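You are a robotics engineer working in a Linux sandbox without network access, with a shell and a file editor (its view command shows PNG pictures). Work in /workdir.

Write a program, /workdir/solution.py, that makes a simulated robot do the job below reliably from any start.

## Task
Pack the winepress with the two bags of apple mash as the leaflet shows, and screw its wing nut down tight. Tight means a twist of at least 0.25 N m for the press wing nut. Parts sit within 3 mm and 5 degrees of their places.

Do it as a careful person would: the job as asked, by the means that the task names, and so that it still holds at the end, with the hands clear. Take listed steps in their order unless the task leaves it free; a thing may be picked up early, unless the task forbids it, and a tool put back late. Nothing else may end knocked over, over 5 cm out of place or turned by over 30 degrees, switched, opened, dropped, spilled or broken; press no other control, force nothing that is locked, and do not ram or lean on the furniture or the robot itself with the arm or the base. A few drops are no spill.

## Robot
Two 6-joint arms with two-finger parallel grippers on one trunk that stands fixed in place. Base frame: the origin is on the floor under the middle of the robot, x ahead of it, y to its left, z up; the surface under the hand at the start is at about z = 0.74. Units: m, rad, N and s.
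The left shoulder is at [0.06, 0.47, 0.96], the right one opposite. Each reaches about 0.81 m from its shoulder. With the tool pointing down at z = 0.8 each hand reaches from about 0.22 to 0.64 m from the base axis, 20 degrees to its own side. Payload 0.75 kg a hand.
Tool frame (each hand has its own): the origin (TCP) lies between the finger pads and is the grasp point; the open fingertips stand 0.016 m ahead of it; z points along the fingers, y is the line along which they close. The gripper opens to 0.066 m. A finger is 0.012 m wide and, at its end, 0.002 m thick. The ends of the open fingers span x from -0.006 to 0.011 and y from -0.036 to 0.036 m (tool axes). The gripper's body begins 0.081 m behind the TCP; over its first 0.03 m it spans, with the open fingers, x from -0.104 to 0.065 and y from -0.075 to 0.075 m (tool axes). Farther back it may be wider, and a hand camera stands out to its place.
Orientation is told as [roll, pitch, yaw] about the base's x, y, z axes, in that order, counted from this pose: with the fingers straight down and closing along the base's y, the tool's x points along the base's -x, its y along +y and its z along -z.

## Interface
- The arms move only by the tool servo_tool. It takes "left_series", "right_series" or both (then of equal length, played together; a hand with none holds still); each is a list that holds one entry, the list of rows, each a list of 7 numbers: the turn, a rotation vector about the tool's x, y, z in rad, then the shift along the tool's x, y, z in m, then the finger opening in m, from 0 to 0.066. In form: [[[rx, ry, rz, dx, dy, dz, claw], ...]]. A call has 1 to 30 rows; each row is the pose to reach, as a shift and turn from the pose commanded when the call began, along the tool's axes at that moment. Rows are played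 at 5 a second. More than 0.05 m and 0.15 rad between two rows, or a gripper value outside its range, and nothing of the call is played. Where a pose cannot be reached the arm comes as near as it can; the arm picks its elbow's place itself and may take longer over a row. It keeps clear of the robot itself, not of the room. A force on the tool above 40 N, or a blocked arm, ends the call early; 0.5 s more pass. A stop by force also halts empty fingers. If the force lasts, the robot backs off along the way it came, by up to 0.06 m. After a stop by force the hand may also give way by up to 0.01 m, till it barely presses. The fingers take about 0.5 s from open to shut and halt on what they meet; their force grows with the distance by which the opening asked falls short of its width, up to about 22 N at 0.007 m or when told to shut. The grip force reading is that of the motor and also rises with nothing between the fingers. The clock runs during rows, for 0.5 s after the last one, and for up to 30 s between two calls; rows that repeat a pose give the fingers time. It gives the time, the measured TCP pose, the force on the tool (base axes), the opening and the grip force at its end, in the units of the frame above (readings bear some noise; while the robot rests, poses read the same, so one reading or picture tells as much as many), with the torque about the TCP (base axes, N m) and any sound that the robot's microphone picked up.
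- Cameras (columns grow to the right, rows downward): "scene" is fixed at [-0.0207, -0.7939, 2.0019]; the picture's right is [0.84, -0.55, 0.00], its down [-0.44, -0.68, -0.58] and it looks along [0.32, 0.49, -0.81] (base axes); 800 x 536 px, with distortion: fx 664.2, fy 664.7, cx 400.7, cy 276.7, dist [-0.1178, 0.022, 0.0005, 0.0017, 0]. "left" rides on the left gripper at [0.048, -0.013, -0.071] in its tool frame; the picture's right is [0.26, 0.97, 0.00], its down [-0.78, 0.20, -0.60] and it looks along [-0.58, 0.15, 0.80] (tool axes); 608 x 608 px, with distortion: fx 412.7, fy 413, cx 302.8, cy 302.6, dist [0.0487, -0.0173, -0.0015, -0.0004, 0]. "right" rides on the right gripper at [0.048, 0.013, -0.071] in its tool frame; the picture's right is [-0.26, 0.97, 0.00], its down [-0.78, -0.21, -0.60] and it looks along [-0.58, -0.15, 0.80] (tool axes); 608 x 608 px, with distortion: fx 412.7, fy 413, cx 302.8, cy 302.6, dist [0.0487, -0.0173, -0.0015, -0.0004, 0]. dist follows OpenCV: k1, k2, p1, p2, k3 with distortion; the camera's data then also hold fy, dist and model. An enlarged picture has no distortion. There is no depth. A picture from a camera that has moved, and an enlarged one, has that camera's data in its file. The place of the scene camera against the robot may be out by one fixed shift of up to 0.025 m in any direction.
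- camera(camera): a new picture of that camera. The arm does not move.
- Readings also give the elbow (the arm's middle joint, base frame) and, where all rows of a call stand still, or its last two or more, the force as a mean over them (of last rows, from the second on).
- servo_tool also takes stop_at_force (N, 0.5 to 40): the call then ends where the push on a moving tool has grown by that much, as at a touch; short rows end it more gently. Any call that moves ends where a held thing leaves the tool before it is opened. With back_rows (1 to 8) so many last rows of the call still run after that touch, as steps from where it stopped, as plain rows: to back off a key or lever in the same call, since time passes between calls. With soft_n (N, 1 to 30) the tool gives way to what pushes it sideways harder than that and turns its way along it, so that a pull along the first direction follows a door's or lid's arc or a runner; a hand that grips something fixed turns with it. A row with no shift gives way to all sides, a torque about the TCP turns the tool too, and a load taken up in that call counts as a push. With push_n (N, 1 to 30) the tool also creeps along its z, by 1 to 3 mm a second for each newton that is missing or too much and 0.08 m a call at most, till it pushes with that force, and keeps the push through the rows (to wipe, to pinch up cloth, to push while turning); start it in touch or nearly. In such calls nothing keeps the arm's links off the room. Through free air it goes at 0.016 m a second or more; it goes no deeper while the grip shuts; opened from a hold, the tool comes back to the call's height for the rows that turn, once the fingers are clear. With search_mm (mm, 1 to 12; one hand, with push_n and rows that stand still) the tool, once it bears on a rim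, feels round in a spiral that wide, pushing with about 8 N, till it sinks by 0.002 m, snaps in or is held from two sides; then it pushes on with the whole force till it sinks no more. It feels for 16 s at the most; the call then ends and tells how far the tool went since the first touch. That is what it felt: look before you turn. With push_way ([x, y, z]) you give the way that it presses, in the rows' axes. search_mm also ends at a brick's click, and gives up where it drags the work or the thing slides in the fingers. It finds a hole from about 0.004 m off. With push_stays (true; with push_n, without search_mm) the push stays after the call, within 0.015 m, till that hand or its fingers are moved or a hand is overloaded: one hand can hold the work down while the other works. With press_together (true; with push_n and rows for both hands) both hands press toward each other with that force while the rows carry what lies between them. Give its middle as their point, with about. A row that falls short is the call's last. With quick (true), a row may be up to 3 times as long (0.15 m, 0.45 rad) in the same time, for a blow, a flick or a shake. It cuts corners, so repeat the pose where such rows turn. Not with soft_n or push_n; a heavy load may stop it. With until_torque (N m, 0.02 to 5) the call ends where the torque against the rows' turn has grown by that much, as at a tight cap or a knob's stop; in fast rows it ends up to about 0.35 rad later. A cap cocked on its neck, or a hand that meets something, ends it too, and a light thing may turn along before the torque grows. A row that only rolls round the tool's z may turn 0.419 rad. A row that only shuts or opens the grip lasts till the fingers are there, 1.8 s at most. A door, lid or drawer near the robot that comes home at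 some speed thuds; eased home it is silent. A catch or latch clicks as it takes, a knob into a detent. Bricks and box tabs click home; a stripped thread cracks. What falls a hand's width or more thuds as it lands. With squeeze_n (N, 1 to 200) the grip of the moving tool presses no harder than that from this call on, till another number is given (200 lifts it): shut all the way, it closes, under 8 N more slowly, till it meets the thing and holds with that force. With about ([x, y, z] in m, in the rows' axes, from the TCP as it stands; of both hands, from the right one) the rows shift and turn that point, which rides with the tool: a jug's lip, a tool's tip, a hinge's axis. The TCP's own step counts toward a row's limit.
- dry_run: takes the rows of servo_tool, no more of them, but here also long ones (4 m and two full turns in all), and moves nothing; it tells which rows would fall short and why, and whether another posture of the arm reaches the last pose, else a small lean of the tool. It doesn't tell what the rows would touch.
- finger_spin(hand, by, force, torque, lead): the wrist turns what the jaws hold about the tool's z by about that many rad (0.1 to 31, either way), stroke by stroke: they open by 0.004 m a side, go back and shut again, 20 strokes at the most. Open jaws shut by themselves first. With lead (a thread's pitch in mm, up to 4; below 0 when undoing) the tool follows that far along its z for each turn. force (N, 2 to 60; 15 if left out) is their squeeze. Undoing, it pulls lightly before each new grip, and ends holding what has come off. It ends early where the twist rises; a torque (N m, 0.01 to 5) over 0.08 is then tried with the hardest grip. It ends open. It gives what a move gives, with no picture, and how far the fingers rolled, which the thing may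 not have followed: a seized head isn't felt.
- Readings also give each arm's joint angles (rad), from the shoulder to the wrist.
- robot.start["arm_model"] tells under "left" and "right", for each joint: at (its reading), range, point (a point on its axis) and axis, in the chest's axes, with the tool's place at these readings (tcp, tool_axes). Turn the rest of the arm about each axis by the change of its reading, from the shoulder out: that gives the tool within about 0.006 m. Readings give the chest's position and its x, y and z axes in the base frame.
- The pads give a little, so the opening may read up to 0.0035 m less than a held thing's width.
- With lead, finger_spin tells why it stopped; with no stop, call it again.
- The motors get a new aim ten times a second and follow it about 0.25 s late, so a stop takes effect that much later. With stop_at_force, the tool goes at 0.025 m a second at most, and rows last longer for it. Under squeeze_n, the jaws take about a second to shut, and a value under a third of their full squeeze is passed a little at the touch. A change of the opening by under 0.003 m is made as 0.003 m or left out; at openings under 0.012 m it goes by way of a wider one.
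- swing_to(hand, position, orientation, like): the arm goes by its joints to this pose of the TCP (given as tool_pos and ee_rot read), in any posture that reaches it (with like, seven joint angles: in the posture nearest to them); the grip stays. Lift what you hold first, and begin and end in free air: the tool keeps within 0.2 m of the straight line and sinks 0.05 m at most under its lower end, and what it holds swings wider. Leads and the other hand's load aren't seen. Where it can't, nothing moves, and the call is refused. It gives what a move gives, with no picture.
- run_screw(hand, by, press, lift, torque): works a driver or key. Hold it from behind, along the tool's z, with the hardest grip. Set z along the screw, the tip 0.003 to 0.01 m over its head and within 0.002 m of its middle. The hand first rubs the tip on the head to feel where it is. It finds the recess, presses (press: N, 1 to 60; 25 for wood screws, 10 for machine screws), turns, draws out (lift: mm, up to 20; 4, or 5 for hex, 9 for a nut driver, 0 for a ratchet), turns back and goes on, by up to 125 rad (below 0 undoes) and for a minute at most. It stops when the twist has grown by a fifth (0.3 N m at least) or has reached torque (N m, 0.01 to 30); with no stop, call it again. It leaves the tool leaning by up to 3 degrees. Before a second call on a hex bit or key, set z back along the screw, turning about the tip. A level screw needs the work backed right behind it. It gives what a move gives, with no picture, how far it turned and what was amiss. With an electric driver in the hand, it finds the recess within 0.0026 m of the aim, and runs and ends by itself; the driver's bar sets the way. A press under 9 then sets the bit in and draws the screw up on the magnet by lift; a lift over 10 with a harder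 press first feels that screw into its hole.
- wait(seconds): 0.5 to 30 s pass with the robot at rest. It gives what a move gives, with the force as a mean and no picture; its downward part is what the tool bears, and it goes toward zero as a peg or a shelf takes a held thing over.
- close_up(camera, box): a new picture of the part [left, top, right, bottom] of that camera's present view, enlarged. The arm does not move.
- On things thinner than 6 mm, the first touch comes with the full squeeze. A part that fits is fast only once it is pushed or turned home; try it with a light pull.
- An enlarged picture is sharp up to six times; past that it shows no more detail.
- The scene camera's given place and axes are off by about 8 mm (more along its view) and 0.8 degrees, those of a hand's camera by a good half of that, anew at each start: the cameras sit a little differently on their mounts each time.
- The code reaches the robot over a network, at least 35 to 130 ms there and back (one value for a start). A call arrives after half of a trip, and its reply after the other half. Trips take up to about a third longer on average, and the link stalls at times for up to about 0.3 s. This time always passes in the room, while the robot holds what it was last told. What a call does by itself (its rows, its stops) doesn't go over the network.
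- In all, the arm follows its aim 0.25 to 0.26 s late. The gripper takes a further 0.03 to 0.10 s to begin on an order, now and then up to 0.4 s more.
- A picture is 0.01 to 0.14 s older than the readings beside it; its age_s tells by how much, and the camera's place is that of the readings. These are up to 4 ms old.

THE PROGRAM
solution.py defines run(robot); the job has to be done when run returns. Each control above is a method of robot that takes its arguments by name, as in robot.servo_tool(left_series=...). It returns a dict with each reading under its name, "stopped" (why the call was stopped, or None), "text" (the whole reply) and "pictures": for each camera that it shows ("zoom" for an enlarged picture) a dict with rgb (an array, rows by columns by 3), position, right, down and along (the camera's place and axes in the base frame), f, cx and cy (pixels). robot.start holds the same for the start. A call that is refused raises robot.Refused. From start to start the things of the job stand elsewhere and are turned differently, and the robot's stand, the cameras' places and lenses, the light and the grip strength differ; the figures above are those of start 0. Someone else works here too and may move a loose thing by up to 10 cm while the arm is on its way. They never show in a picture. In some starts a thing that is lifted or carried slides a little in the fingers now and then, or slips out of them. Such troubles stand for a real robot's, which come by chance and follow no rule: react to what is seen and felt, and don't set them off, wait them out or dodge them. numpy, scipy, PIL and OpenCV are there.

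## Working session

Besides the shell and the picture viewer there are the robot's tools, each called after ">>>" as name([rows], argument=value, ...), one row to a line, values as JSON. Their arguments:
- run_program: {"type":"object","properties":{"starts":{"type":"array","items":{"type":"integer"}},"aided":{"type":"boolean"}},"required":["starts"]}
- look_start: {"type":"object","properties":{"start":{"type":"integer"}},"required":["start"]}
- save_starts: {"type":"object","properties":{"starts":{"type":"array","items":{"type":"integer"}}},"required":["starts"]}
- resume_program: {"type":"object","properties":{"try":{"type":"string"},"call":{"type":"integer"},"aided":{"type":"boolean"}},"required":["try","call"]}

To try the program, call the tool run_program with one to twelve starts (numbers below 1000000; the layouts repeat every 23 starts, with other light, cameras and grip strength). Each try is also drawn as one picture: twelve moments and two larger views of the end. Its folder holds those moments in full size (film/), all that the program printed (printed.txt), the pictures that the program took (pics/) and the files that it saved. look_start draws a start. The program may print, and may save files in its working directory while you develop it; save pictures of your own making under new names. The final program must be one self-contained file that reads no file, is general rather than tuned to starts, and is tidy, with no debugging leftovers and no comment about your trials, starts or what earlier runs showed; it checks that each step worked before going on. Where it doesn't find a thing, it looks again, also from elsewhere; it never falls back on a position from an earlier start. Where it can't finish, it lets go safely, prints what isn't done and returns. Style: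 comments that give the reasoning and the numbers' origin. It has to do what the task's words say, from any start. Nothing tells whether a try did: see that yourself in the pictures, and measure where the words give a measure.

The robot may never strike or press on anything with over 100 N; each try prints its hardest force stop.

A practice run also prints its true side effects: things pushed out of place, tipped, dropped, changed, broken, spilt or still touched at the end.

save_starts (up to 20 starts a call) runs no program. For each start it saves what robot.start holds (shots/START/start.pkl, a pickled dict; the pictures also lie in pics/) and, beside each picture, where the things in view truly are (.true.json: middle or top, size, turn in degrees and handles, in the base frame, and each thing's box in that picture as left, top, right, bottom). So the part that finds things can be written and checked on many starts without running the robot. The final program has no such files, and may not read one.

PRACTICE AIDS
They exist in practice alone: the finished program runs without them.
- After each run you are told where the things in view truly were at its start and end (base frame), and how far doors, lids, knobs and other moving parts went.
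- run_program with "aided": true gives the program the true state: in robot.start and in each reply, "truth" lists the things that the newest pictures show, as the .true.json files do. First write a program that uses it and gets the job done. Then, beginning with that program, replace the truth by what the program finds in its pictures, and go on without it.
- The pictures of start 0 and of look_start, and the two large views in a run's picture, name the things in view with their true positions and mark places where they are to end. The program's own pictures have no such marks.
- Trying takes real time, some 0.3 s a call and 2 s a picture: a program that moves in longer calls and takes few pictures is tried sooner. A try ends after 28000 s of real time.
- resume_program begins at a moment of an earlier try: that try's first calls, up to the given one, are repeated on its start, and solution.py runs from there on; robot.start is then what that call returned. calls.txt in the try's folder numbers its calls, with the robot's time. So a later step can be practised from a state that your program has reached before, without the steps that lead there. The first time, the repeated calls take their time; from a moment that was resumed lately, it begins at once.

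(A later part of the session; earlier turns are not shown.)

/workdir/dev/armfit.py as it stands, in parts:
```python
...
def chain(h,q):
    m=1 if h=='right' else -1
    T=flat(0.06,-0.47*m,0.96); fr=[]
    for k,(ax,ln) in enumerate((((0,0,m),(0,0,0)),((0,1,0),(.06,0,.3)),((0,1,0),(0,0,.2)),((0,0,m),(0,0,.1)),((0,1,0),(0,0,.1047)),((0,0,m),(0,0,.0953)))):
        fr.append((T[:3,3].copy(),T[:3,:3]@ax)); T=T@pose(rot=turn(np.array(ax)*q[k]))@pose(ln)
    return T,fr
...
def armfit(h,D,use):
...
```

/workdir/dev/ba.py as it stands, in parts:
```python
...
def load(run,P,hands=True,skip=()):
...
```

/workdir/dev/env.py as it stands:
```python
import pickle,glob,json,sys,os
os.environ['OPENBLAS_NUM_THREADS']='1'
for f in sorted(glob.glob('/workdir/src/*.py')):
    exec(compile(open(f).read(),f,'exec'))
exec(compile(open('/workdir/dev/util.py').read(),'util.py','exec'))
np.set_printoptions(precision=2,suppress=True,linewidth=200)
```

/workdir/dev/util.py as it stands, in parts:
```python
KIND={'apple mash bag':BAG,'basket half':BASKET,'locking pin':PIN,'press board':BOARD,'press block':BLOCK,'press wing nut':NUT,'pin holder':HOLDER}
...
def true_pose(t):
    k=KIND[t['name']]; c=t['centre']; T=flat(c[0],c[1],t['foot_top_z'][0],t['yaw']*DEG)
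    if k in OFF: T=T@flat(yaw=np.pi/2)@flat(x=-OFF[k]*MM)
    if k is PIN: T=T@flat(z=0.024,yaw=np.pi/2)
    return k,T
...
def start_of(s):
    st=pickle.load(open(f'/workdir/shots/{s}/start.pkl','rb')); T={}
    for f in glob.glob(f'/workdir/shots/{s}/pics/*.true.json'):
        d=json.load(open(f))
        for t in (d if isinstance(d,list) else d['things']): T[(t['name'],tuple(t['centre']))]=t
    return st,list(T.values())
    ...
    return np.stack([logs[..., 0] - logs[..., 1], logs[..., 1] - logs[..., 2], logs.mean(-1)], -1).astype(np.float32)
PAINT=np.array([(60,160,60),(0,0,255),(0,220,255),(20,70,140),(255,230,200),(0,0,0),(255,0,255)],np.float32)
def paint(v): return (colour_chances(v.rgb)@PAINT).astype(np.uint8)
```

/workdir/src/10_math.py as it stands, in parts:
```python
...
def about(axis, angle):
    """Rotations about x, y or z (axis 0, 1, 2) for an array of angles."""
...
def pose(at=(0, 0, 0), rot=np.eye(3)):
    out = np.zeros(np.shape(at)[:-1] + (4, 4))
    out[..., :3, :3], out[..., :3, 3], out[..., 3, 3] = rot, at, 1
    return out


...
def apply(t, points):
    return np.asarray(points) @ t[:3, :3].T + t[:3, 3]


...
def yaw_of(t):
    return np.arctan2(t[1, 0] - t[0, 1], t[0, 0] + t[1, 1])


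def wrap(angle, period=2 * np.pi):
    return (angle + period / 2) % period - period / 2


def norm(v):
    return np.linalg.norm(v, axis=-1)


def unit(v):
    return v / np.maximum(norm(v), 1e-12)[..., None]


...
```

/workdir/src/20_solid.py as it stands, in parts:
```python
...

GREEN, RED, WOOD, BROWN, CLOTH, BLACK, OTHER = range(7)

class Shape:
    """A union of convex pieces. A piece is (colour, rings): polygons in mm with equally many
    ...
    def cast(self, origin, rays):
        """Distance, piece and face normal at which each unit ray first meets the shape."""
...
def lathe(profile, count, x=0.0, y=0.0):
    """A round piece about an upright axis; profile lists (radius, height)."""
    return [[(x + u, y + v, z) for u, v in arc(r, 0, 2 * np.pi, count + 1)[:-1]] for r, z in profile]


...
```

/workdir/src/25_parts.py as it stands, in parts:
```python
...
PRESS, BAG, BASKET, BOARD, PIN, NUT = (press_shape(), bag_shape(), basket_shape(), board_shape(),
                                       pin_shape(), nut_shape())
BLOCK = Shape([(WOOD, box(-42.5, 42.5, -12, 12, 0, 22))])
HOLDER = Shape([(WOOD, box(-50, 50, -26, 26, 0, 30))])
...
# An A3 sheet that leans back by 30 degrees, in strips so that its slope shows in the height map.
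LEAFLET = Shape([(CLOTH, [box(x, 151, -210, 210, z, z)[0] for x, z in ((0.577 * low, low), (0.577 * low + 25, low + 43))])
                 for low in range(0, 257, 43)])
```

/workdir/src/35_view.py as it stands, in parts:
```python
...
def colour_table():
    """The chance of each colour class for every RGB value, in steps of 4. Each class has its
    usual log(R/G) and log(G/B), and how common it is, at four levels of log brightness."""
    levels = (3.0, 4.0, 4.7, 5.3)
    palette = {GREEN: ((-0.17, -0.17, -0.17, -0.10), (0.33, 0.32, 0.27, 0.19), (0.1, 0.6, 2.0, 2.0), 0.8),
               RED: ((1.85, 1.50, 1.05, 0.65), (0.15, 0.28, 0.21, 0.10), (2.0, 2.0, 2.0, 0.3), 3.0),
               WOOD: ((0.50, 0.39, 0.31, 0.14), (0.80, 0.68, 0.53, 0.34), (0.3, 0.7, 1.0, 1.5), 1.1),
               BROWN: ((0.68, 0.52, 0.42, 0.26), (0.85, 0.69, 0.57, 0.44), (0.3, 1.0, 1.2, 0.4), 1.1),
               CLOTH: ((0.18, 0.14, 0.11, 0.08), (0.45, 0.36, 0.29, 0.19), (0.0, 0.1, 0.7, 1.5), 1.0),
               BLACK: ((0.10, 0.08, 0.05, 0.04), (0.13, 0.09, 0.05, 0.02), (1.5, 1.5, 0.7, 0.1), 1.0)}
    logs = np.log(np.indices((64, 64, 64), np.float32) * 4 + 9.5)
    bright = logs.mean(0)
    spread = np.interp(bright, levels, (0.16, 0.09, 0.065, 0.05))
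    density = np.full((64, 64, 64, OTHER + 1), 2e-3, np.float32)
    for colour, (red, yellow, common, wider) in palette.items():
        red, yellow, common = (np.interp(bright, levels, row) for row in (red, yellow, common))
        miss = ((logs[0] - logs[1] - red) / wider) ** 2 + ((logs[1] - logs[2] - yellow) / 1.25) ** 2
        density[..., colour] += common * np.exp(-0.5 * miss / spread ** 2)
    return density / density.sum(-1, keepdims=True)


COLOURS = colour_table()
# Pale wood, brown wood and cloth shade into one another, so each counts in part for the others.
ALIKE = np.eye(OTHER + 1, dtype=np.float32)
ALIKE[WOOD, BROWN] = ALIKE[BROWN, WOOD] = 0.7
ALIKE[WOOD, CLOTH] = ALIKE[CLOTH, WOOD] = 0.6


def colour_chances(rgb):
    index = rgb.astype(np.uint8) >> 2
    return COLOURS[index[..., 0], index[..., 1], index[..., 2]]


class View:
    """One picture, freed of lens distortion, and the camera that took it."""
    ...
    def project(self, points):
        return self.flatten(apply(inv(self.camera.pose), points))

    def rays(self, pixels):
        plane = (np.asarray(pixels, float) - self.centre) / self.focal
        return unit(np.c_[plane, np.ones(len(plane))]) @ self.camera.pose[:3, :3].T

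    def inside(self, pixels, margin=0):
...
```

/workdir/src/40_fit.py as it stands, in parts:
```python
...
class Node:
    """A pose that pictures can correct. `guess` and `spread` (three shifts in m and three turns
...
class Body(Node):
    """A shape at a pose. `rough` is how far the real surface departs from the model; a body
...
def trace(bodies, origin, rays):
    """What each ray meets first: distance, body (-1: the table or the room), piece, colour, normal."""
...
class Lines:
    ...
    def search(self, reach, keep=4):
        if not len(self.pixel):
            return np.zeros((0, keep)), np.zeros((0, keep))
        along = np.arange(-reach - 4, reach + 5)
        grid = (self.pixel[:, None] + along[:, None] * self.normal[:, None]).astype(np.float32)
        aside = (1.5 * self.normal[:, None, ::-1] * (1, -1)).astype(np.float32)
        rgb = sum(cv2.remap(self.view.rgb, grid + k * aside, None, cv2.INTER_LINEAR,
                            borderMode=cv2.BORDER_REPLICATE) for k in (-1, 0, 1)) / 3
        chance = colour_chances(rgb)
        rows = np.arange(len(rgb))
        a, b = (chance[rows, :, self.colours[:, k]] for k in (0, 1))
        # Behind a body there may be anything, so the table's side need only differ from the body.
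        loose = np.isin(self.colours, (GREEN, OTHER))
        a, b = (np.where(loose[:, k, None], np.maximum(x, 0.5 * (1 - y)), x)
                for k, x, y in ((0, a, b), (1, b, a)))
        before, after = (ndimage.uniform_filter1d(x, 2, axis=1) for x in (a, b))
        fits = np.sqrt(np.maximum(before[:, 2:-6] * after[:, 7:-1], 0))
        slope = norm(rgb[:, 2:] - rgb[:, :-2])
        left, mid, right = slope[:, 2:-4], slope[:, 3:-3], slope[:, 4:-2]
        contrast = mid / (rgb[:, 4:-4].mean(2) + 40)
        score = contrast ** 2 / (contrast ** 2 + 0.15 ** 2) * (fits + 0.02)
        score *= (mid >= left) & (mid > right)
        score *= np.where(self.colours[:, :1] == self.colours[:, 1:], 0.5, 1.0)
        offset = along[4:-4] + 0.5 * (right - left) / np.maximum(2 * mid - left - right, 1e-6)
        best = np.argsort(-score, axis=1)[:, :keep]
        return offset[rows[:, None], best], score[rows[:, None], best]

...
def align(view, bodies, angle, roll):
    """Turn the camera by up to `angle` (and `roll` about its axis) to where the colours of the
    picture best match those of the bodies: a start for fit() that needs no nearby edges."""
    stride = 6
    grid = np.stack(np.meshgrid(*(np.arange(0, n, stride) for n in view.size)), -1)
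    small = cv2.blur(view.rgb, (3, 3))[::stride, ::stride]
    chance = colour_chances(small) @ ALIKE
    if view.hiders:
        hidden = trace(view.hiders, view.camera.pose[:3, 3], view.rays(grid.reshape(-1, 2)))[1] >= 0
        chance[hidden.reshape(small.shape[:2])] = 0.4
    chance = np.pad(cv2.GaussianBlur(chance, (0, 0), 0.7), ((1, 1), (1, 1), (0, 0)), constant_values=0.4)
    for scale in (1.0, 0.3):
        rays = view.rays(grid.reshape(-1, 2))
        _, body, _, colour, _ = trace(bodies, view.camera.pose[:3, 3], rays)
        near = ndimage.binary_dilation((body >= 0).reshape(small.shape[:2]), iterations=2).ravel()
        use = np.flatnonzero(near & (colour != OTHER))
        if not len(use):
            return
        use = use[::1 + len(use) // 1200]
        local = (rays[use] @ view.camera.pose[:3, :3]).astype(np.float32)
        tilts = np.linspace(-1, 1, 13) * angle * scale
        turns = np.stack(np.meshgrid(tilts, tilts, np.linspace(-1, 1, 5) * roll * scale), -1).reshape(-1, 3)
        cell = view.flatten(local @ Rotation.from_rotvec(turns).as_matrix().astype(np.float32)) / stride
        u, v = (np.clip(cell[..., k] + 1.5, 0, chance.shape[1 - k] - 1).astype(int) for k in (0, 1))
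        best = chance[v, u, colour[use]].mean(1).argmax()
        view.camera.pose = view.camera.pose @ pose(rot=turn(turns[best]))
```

View /workdir/v/m.png

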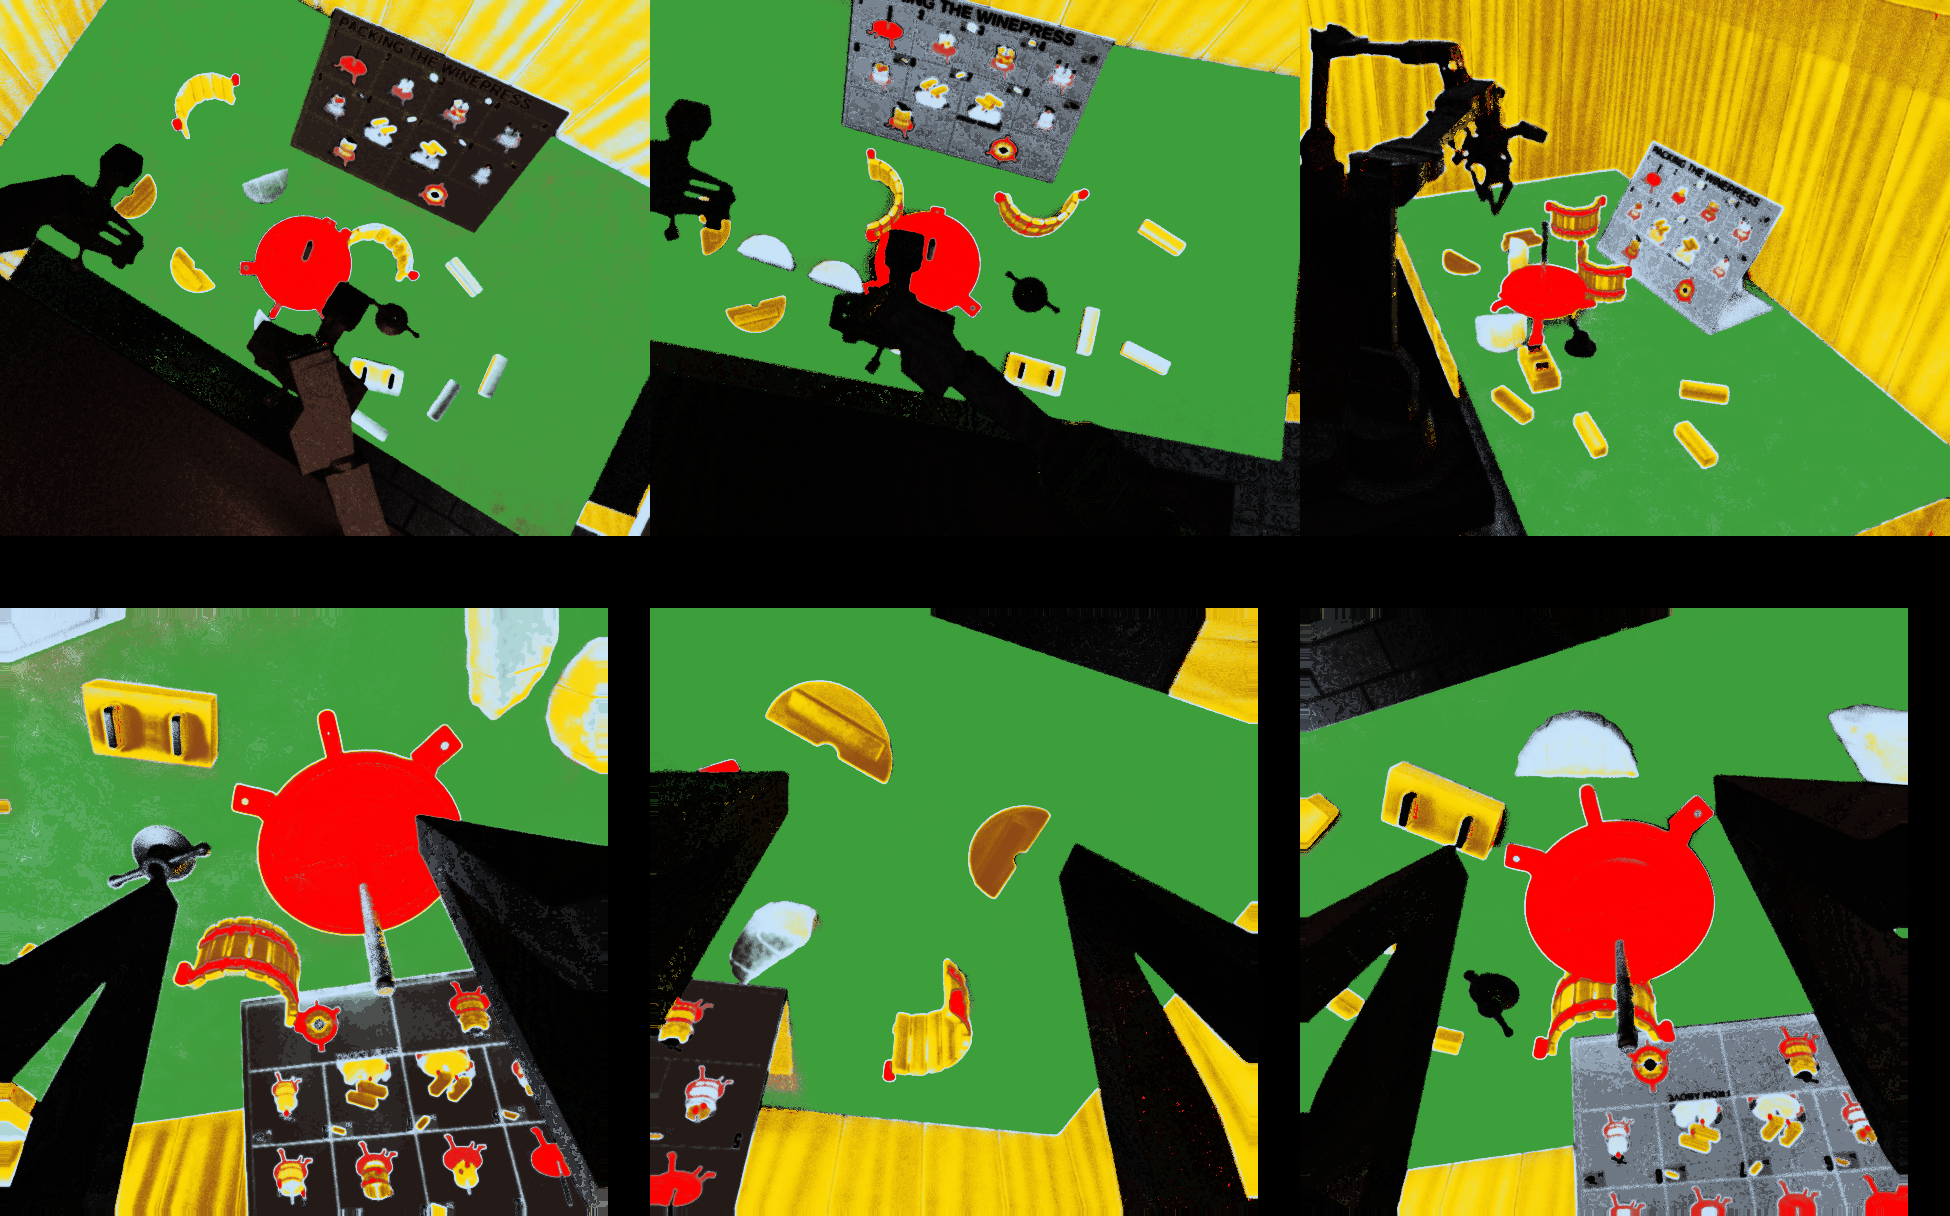

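```bash
cd /workdir; python3 - <<'E'
s=open('src/35_view.py').read()
a=s.index('    levels = (3.0'); b=s.index('    logs = np.log(np.indices')
s=s[:a]+'''    levels = (3.0, 4.0, 4.7, 5.3, 5.55)
    palette = {GREEN: ((-.17, -.17, -.17, -.10, -.06), (.33, .32, .27, .19, .13), (.1, .6, 2., 2., 1.), 0.75),
               RED: ((1.85, 1.5, 1.05, .65, .6), (.15, .28, .21, .10, .10), (2., 2., 2., .3, .0), 3.0),
               WOOD: ((.50, .39, .31, .14, .04), (.80, .68, .53, .34, .15), (.3, .7, 1., 1.5, 1.5), 1.1),
               BROWN: ((.68, .52, .42, .26, .18), (.85, .69, .57, .44, .35), (.3, 1., 1.2, .4, .1), 1.1),
               CLOTH: ((.18, .14, .11, .08, .03), (.45, .36, .29, .19, .06), (.0, .1, .7, 1.5, 1.5), 1.0),
               PAPER: ((.08, .08, .07, .05, .01), (.08, .08, .08, .05, .01), (.0, .0, .3, 1.2, 1.2), 1.0),
               BLACK: ((.10, .08, .05, .04, .02), (.13, .09, .05, .02, .01), (1.5, 1.5, .7, .1, .1), 1.0)}
'''+s[b:]
s=s.replace("at four levels of log brightness","at five levels of log brightness").replace("np.interp(bright, levels, (0.16, 0.09, 0.065, 0.05))","np.interp(bright, levels, (0.16, 0.09, 0.065, 0.05, 0.04))")
s=s.replace('''# Pale wood, brown wood and cloth shade into one another, so each counts in part for the others.
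''','''# Pale wood, brown wood, cloth and paper shade into one another, and black iron shines white in
# places. So a pixel of one class (row) counts in part for another (column).
''').replace('''ALIKE[WOOD, CLOTH] = ALIKE[CLOTH, WOOD] = 0.6
''','''ALIKE[WOOD, CLOTH] = ALIKE[CLOTH, WOOD] = ALIKE[CLOTH, PAPER] = ALIKE[PAPER, CLOTH] = 0.6
ALIKE[PAPER, BLACK] = ALIKE[PAPER, WOOD] = ALIKE[BLACK, PAPER] = 0.4
''')
open('src/35_view.py','w').write(s)
s=open('src/20_solid.py').read().replace("CLOTH, BLACK, OTHER = range(7)","CLOTH, BLACK, PAPER, OTHER = range(8)")
open('src/20_solid.py','w').write(s)
s=open('src/25_parts.py').read().replace("LEAFLET = Shape([(CLOTH","LEAFLET = Shape([(PAPER")
open('src/25_parts.py','w').write(s)
s=open('src/40_fit.py').read().replace("chance = colour_chances(rgb)\n","chance = colour_chances(rgb) @ ALIKE ** 2\n")
open('src/40_fit.py','w').write(s)
s=open('dev/util.py').read().replace("(0,0,0),(255,0,255)","(0,0,0),(255,255,255),(255,0,255)")
open('dev/util.py','w').write(s)
E
cat > src/45_search.py <<'E'


# ---------------------------------------------------------------- finding things anew

class Evidence:
    """What one view says, pixel by pixel, for and against a thing of each colour being there.
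    Pixels that the robot hides, or that a known body accounts for, say nothing."""

    def __init__(self, view, known):
        self.view = view
        chance = colour_chances(view.rgb)
        like, self.green = chance @ ALIKE, chance[..., GREEN]
        grid = view.grid(2)
        _, body, _, colour, _ = trace(known + view.hiders, view.camera.pose[:3, 3], view.rays(grid.reshape(-1, 2)))
        body, colour = (x.reshape(grid.shape[:2]).repeat(2, 0).repeat(2, 1)[:view.size[1], :view.size[0]]
                        for x in (body, colour))
        plain = np.take_along_axis(like, colour[..., None], 2)[..., 0] * (body >= 0)
        leaflet = (colour == PAPER) & (like[..., GREEN] < 0.5)
        self.open = (1 - np.where((body >= len(known)) | leaflet, 1, ndimage.maximum_filter(plain, 3))).astype(np.float32)
        self.like = like

    def matches(self, shape, area, period=2 * np.pi, rest=np.eye(4), tries=10):
        """The best few (score, pose) for the shape standing within `area` (x0, x1, y0, y1)."""
        view, colours = self.view, np.unique(shape.colour)
        middle = apply(rest, shape.middle)
        origin = view.camera.pose[:3, 3]
        away = norm(np.array([np.mean(area[:2]), np.mean(area[2:]), TABLE]) - origin)
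        cell = max(shape.radius / 25, 2 * MM)
        stride = max(int(round(cell * view.focal / away)), 1)
        size = view.size // stride

        def shrink(image):
            return cv2.resize(image[:size[1] * stride, :size[0] * stride], tuple(size), interpolation=cv2.INTER_AREA)

        # Inside the outline the right colour counts 1, the bare table -1 and any other thing -0.4;
        # just outside it the table counts 1 and the thing's own colour -1.
        own = self.like[..., colours].max(2)
        layers = [shrink((1.4 * self.like[..., c] - 0.6 * self.green - 0.4) * self.open) for c in colours]
        layers = np.dstack(layers + [shrink((self.green - own) * self.open)])
        spots = view.on_level((np.stack(np.indices(size[::-1])[::-1], -1) + 0.5) * stride - 0.5, TABLE + middle[2])
        within = ((spots[..., :2] > area[::2]) & (spots[..., :2] < area[1::2])).all(-1)
        crowd = cv2.GaussianBlur(shrink(own * self.open) * within, (0, 0), 0.4 * shape.radius / cell) * within
        found = []
        for _ in range(tries):
            seed = np.unravel_index(crowd.argmax(), crowd.shape)
            if crowd[seed] < 0.04:
                break
            crowd[norm(spots - spots[seed]) < 0.9 * shape.radius] = 0
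            spot, yaws = spots[seed], np.arange(0, period, 15 * DEG)
            for slide in (0.7, 0.2):
                options = [self.slide(shape, pose(spot, about(2, yaw)) @ pose(-middle) @ rest, layers, stride,
                                      int(slide * shape.radius / cell) + 1) + (yaw,) for yaw in yaws]
                score, spot, yaw = max(options, key=lambda option: option[0])
                yaws = yaw + np.array([-5, 0, 5]) * DEG
            if area[0] < spot[0] < area[1] and area[2] < spot[1] < area[3]:
                found.append((score, pose(spot, about(2, yaw)) @ pose(-middle) @ rest))
        return found

    def slide(self, shape, at, layers, stride, reach):
        """Draw the shape at a pose and slide the drawing over the picture: best score and place."""
        view, centre = self.view, apply(at, shape.middle)
        outline = view.project(apply(at, shape.corners)) / stride
        low, high = np.floor(outline.min(0)).astype(int) - 3, np.ceil(outline.max(0)).astype(int) + 3
        if (high - low).max() > 200 or (high < 0).any() or (low > layers.shape[1::-1]).any():
            return -1.0, centre
        grid = np.stack(np.meshgrid(*map(np.arange, low, high)), -1)
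        rays = view.rays((grid.reshape(-1, 2) + 0.5) * stride - 0.5) @ at[:3, :3]
        depth, piece, _ = shape.cast(apply(inv(at), view.camera.pose[:3, 3]), rays)
        labels = np.where(depth < np.inf, shape.colour[piece], -1).reshape(grid.shape[:2])
        inside = labels >= 0
        rim = ndimage.binary_dilation(inside, iterations=2) & ~inside
        drawing = np.dstack([0.6 * (labels == c) / inside.sum() for c in np.unique(shape.colour)] + [0.4 * rim / rim.sum()])
        window = cv2.warpAffine(layers, np.c_[np.eye(2), reach - low], tuple(map(int, high - low + 2 * reach)),
                                flags=cv2.INTER_NEAREST)
        _, score, _, best = cv2.minMaxLoc(cv2.matchTemplate(window, drawing.astype(np.float32), cv2.TM_CCORR))
        return score, view.on_level(view.project(centre) + (np.array(best) - reach) * stride, centre[2])
E
python3 - <<'E'
s=open('/workdir/src/35_view.py').read()
s=s.replace('''        return unit(np.c_[plane, np.ones(len(plane))]) @ self.camera.pose[:3, :3].T
''','''        return unit(np.concatenate([plane, np.ones_like(plane[..., :1])], -1)) @ self.camera.pose[:3, :3].T

    def on_level(self, pixels, height):
        origin, rays = self.camera.pose[:3, 3], self.rays(pixels)
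        return origin + rays * (height - origin[2]) / np.minimum(rays[..., 2:], -1e-3)

    def grid(self, stride):
        return np.stack(np.meshgrid(*(np.arange(0, n, stride) for n in self.size)), -1)
''')
open('/workdir/src/35_view.py','w').write(s)
s=open('/workdir/src/40_fit.py').read()
s=s.replace("grid = np.stack(np.meshgrid(*(np.arange(0, n, stride) for n in view.size)), -1)","grid = view.grid(stride)")
open('/workdir/src/40_fit.py','w').write(s)
E
cat > /tmp/a.py <<'E'
exec(open('/workdir/dev/env.py').read())
exec(open('/workdir/dev/armfit.py').read())
C=pickle.load(open('dev/scenecams.pkl','rb')); PP=pickle.load(open('dev/presses.pkl','rb'))
BALL=Shape([(OTHER,lathe([(25,-50),(50,-25),(50,25),(25,50)],8))])
def armbodies(st,h):
    q=np.array(st[h+'_joint angles'])[[0,1,3,4,5,6]]; T,fr=chain(h,q); out=[]
    P=[fr[0][0]-[0,0,.15]]+[f[0] for f in fr[1:]]+[T[:3,3]]
    for a,b in zip(P,P[1:]):
        for t in np.linspace(0,1,5): out.append(Body(BALL,pose(a+(b-a)*t)))
    for p in ((-.08,0,-.12),(0,.05,-.08),(0,-.05,-.08)): out.append(Body(BALL,pose(apply(T,p))))
    return out
NM={v:k.split()[-1] for k,v in KIND.items()}; NM[BASKET]='basket'
for s in map(int,sys.argv[1:]):
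    st,T=start_of(s); v=View(st['pictures']['scene'],Node(C[s])); v.hiders=armbodies(st,'left')+armbodies(st,'right')
    t0=time.time(); px,py=PP[s]; area=np.array([px-.2,px+.4,py-.65,py+.65]); ev=Evidence(v,[])
    sp,P=max(ev.matches(PRESS,area,tries=1),key=lambda x:x[0]); sl,L=max(ev.matches(LEAFLET,area+[0,.1,0,0],tries=2),key=lambda x:x[0])
    print(s,'press %.2f'%sp,(P[:2,3]-PP[s])*1e3,'%.0f'%(yaw_of(P)/DEG),'leaflet %.2f'%sl,L[:2,3],'%.0f'%(yaw_of(L)/DEG),'%.1fs'%(time.time()-t0))
    ev=Evidence(v,[Body(PRESS,P),Body(LEAFLET,L)]); TP=[true_pose(t) for t in T if t['name'] in KIND]
    for sh,per in ((BAG,2),(BASKET,2),(BOARD,2),(BLOCK,1),(HOLDER,1),(NUT,1)):
        o=[]
        for sc,A in sorted(ev.matches(sh,area,per*np.pi,tries=12),key=lambda x:-x[0])[:6]:
            k,B=min(TP,key=lambda t:norm(apply(t[1],t[0].middle)-apply(A,sh.middle))+(t[0] is PIN))
            o.append('%.2f %s'%(sc,'(%.0fmm %.0f°)'%(norm(A[:2,3]-B[:2,3])*1e3,wrap(yaw_of(A)-yaw_of(B),per*np.pi)/DEG) if k is sh else NM[k]))
        print('   ',NM[sh],'; '.join(o))
    print('   %.1fs'%(time.time()-t0))
E
python3 /tmp/a.py 2 3 15 18
```

```text
2 press 0.05 [-183.08 -443.07] 155 leaflet 0.46 [ 0.71 -0.02] -5 0.4s
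    bag 0.58 (4mm 10°); 0.49 (3mm 25°); 0.47 (2mm -10°); 0.46 (2mm 6°); 0.31 block; 0.30 holder
    basket 0.40 (5mm -39°); 0.39 (4mm -24°); 0.38 (4mm -4°); 0.36 (5mm -49°); 0.24 holder; 0.23 block
    board 0.62 (2mm -5°); 0.61 (2mm -5°); 0.50 (3mm 20°); 0.35 basket; 0.35 basket; 0.34 holder
    block 0.70 (1mm 0°); 0.67 (1mm 0°); 0.47 holder; 0.46 holder; 0.46 holder; 0.43 basket
    holder 0.50 (4mm -1°); 0.50 (4mm -1°); 0.48 (6mm 4°); 0.42 basket; 0.42 basket; 0.42 basket
    nut 0.72 (1mm 1°); 0.72 (1mm 1°); 0.72 (1mm 1°); 0.72 (1mm 1°); 0.71 (1mm 1°); 0.67 (2mm 6°)
   4.8s
3 press 0.55 [3.01 3.77] -120 leaflet 0.49 [ 0.73 -0.16] 5 0.4s
    bag 0.65 (2mm -2°); 0.39 board; 0.39 basket; 0.39 basket; 0.34 basket; 0.33 holder
    basket 0.65 (2mm -1°); 0.65 (2mm -1°); 0.56 (0mm -4°); 0.55 (0mm -4°); 0.55 (0mm -4°); 0.46 (3mm -36°)
    board 0.54 (1mm 1°); 0.50 (3mm 11°); 0.43 (3mm -24°); 0.34 basket; 0.34 basket; 0.30 basket
    block 0.70 (2mm -3°); 0.64 (1mm 1°); 0.43 board; 0.43 board; 0.43 board; 0.40 basket
    holder 0.58 board; 0.58 board; 0.53 basket; 0.53 basket; 0.48 basket; 0.38 (2mm -3°)
    nut 0.53 (0mm -2°); 0.47 (0mm 68°); 0.37 (6mm -77°); 0.32 (13mm -17°); 0.05 bag; 0.05 bag
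   5.6s
15 press 0.54 [-2.67 -2.79] 0 leaflet 0.37 [ 0.72 -0.08] 10 0.4s
    bag 0.54 (5mm -27°); 0.54 (5mm -27°); 0.54 (5mm -27°); 0.53 (7mm -47°); 0.53 (7mm -47°); 0.40 (8mm 23°)
    basket 0.34 (5mm 2°); 0.33 (6mm -8°); 0.32 (6mm -13°); 0.32 (6mm -13°); 0.30 (2mm -5°); 0.29 (5mm 5°)
    board 0.58 (5mm 4°); 0.47 block; 0.43 block; 0.38 block; 0.35 holder; 0.35 holder
    block 0.55 (0mm 6°); 0.49 (6mm 7°); 0.48 (4mm 2°); 0.47 (4mm 4°); 0.43 holder; 0.43 holder
    holder 0.44 (8mm 4°); 0.43 (8mm 4°); 0.42 board; 0.40 block; 0.40 block; 0.39 block
    nut 0.68 (1mm 1°); 0.67 (1mm 1°); 0.65 (1mm -34°); 0.63 (1mm -49°); 0.59 (2mm -64°); 0.59 (3mm -29°)
   5.2s
18 press -0.10 [ 265.69 -139.44] 15 leaflet 0.57 [ 0.68 -0.05] -5 0.4s
    bag 0.72 (3mm 2°); 0.60 (4mm -18°); 0.48 (4mm 8°); 0.45 block; 0.43 block; 0.35 block
    basket 0.42 (1mm 2°); 0.42 (1mm 2°); 0.39 (3mm 4°); 0.21 block; 0.19 board; 0.17 holder
    board 0.63 (0mm 0°); 0.49 (2mm 30°); 0.45 (3mm -35°); 0.34 basket; 0.31 basket; 0.30 basket
    block 0.68 (0mm -1°); 0.55 (2mm -1°); 0.42 holder; 0.40 basket; 0.40 basket; 0.39 board
    holder 0.57 board; 0.40 (2mm -1°); 0.35 bag; 0.31 basket; 0.31 basket; 0.28 block
    nut 0.76 (1mm -3°); 0.76 (1mm -3°); 0.56 (4mm 17°); 0.17 basket; 0.16 basket; 0.08 basket
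   6.5s
```

```bash
cd /workdir; python3 - <<'E'
import pickle,numpy as np
np.set_printoptions(precision=4,suppress=True)
L=pickle.load(open('runs/008_start2/log.pkl','rb'))
n=0
for d in L:
    if d['tag']=='pic' and (d['box'] is not None or n==0):
        p=list(d['pictures'].values())[0]; print(d['cam'],d['box'],{k:(v.shape if k=='rgb' else v) for k,v in p.items()}); n+=1
        if n>3: break
print([ (d['cam'],d['box']) for d in L if d['tag']=='pic' and d['box'] is not None])
print(L[0]['text'][:1500])
E
```

```text
scene None {'position': array([-0.1329,  0.0784,  2.1742]), 'right': array([-0.1571, -0.9876,  0.    ]), 'down': array([-0.9204,  0.1464, -0.3625]), 'along': array([ 0.358 , -0.0569, -0.932 ]), 'f': 664.2, 'cx': 400.7, 'cy': 276.7, 'fy': 664.7, 'dist': array([-0.1178,  0.022 ,  0.0005,  0.0017,  0.    ]), 'model': 'radial', 'age_s': 0.091, 'rgb': (536, 800, 3)}
scene [np.float64(364.20956448549236), np.float64(200.12548746427825), np.float64(514.2095644854924), np.float64(300.62548746427825)] {'position': array([-0.1329,  0.0784,  2.1742]), 'right': array([-0.1571, -0.9876,  0.    ]), 'down': array([-0.9204,  0.1464, -0.3625]), 'along': array([ 0.358 , -0.0569, -0.932 ]), 'f': 3529.8, 'cx': 195.6, 'cy': 411.2, 'age_s': 0.047, 'rgb': (538, 800, 3)}
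scene [np.float64(263.3126969969976), np.float64(258.2871341324286), np.float64(395.3126969969976), np.float64(346.72713413242866)] {'position': array([-0.1329,  0.0784,  2.1742]), 'right': array([-0.1571, -0.9876,  0.    ]), 'down': array([-0.9204,  0.1464, -0.3625]), 'along': array([ 0.358 , -0.0569, -0.932 ]), 'f': 3992.2, 'cx': 834.0, 'cy': 115.7, 'age_s': 0.08, 'rgb': (538, 800, 3)}
scene [np.float64(276.95328670427466), np.float64(200.93439138465794), np.float64(408.95328670427466), np.float64(289.37439138465794)] {'position': array([-0.1329,  0.0784,  2.1742]), 'right': array([-0.1571, -0.9876,  0.    ]), 'down': array([-0.9204,  0.1464, -0.3625]), 'along': array([ 0.358 , -0.0569, -0.932 ]), 'f': 3991.0, 'cx': 755.3, 'cy': 463.6, 'age_s': 0.103, 'rgb': (538, 800, 3)}
[('scene', [np.float64(364.20956448549236), np.float64(200.12548746427825), np.float64(514.2095644854924), np.float64(300.62548746427825)]), ('scene', [np.float64(263.3126969969976), np.float64(258.2871341324286), np.float64(395.3126969969976), np.float64(346.72713413242866)]), ('scene', [np.float64(276.95328670427466), np.float64(200.93439138465794), np.float64(408.95328670427466), np.float64(289.37439138465794)]), ('scene', [np.float64(177.523689885562), np.float64(292.3086957273461), np.float64(309.523689885562), np.float64(380.74869572734616)]), ('scene', [np.float64(528.5963175082533), np.float64(166.5637173948904), np.float64(660.5963175082533), np.float64(255.0037173948904)]), ('scene', [np.float64(501.15158333208876), np.float64(195.76136265933425), np.float64(633.1515833320888), np.float64(284.2013626593343)]), ('scene', [np.float64(383.00781914460754), np.float64(271.82166401823036), np.float64(515.0078191446075), np.float64(360.2616640182304)]), ('scene', [np.float64(385.4188819634462), np.float64(151.28247076220316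), np.float64(517.4188819634462), np.float64(239.72247076220316)]), ('scene', [np.float64(171.0478809993177), np.float64(206.21596343376427), np.float64(303.0478809993177), np.float64(294.65596343376427)]), ('scene', [np.float64(507.6260944785962), np.float64(250.0375437721851), np.float64(639.6260944785962), np.float64(338.47754377218513)]), ('scene', [np.float64(483.218268559674), np.float64(131.09947679067474), np.float64(615.218268559674), np.float64(219.53947679067474)]), ('scene', [np.float64(442.50522238664735), np.float64(153.25709156917497), np.float64(574.5052223866473), np.float64(241.69709156917497)]), ('scene', [np.float64(442.1864252515422), np.float64(251.9736841292207), np.float64(574.1864252515422), np.float64(340.4136841292207)]), ('right', [55, 55, 185, 185]), ('right', [155, 55, 285, 185]), ('right', [255, 55, 385, 185]), ('right', [355, 55, 485, 185]), ('right', [55, 155, 185, 285]), ('right', [155, 155, 285, 285]), ('right', [255, 155, 385, 285]), ('right', [355, 155, 485, 285]), ('right', [55, 255, 185, 385]), ('right', [155, 255, 285, 385]), ('right', [255, 255, 385, 385]), ('right', [355, 255, 485, 385]), ('right', [55, 355, 185, 485]), ('right', [155, 355, 285, 485]), ('right', [255, 355, 385, 485]), ('right', [355, 355, 485, 485])]
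t: 0.0
left_tool_pos: [0.2941, 0.1965, 1.0931]
left_ee_rot: [0.012, 0.01, -0.002]
left_wrist_force: [-0.9, -0.3, 0.1]
left_torque: [0.04, 0.02, -0.03]
left_width: 0.066
left_grasp_force: 0.1
left_joint angles: [0.862, 0.017, 0.0, 1.44, 0.0, 1.7, 0.859]
left_elbow: [0.102, 0.4211, 1.2589]
right_tool_pos: [0.2794, -0.0706, 1.0577]
right_ee_rot: [-0.012, 0.005, 0.005]
right_wrist_force: [0.1, -0.6, 0.2]
right_torque: [-0.02, 0.0, 0.03]
right_width: 0.066
right_grasp_force: 0.0
right_joint angles: [1.068, 0.356, 0.0, 1.091, 0.0, 1.709, 1.063]
right_elbow: [0.1371, -0.3289, 1.2198]
chest position: [0.0001, -0.0, 0.96]
chest axes: [[1.0, 0.0004, 0.0], [-0.0004, 1.0, 0.0], [0.0, 0.0, 1.0]]
```

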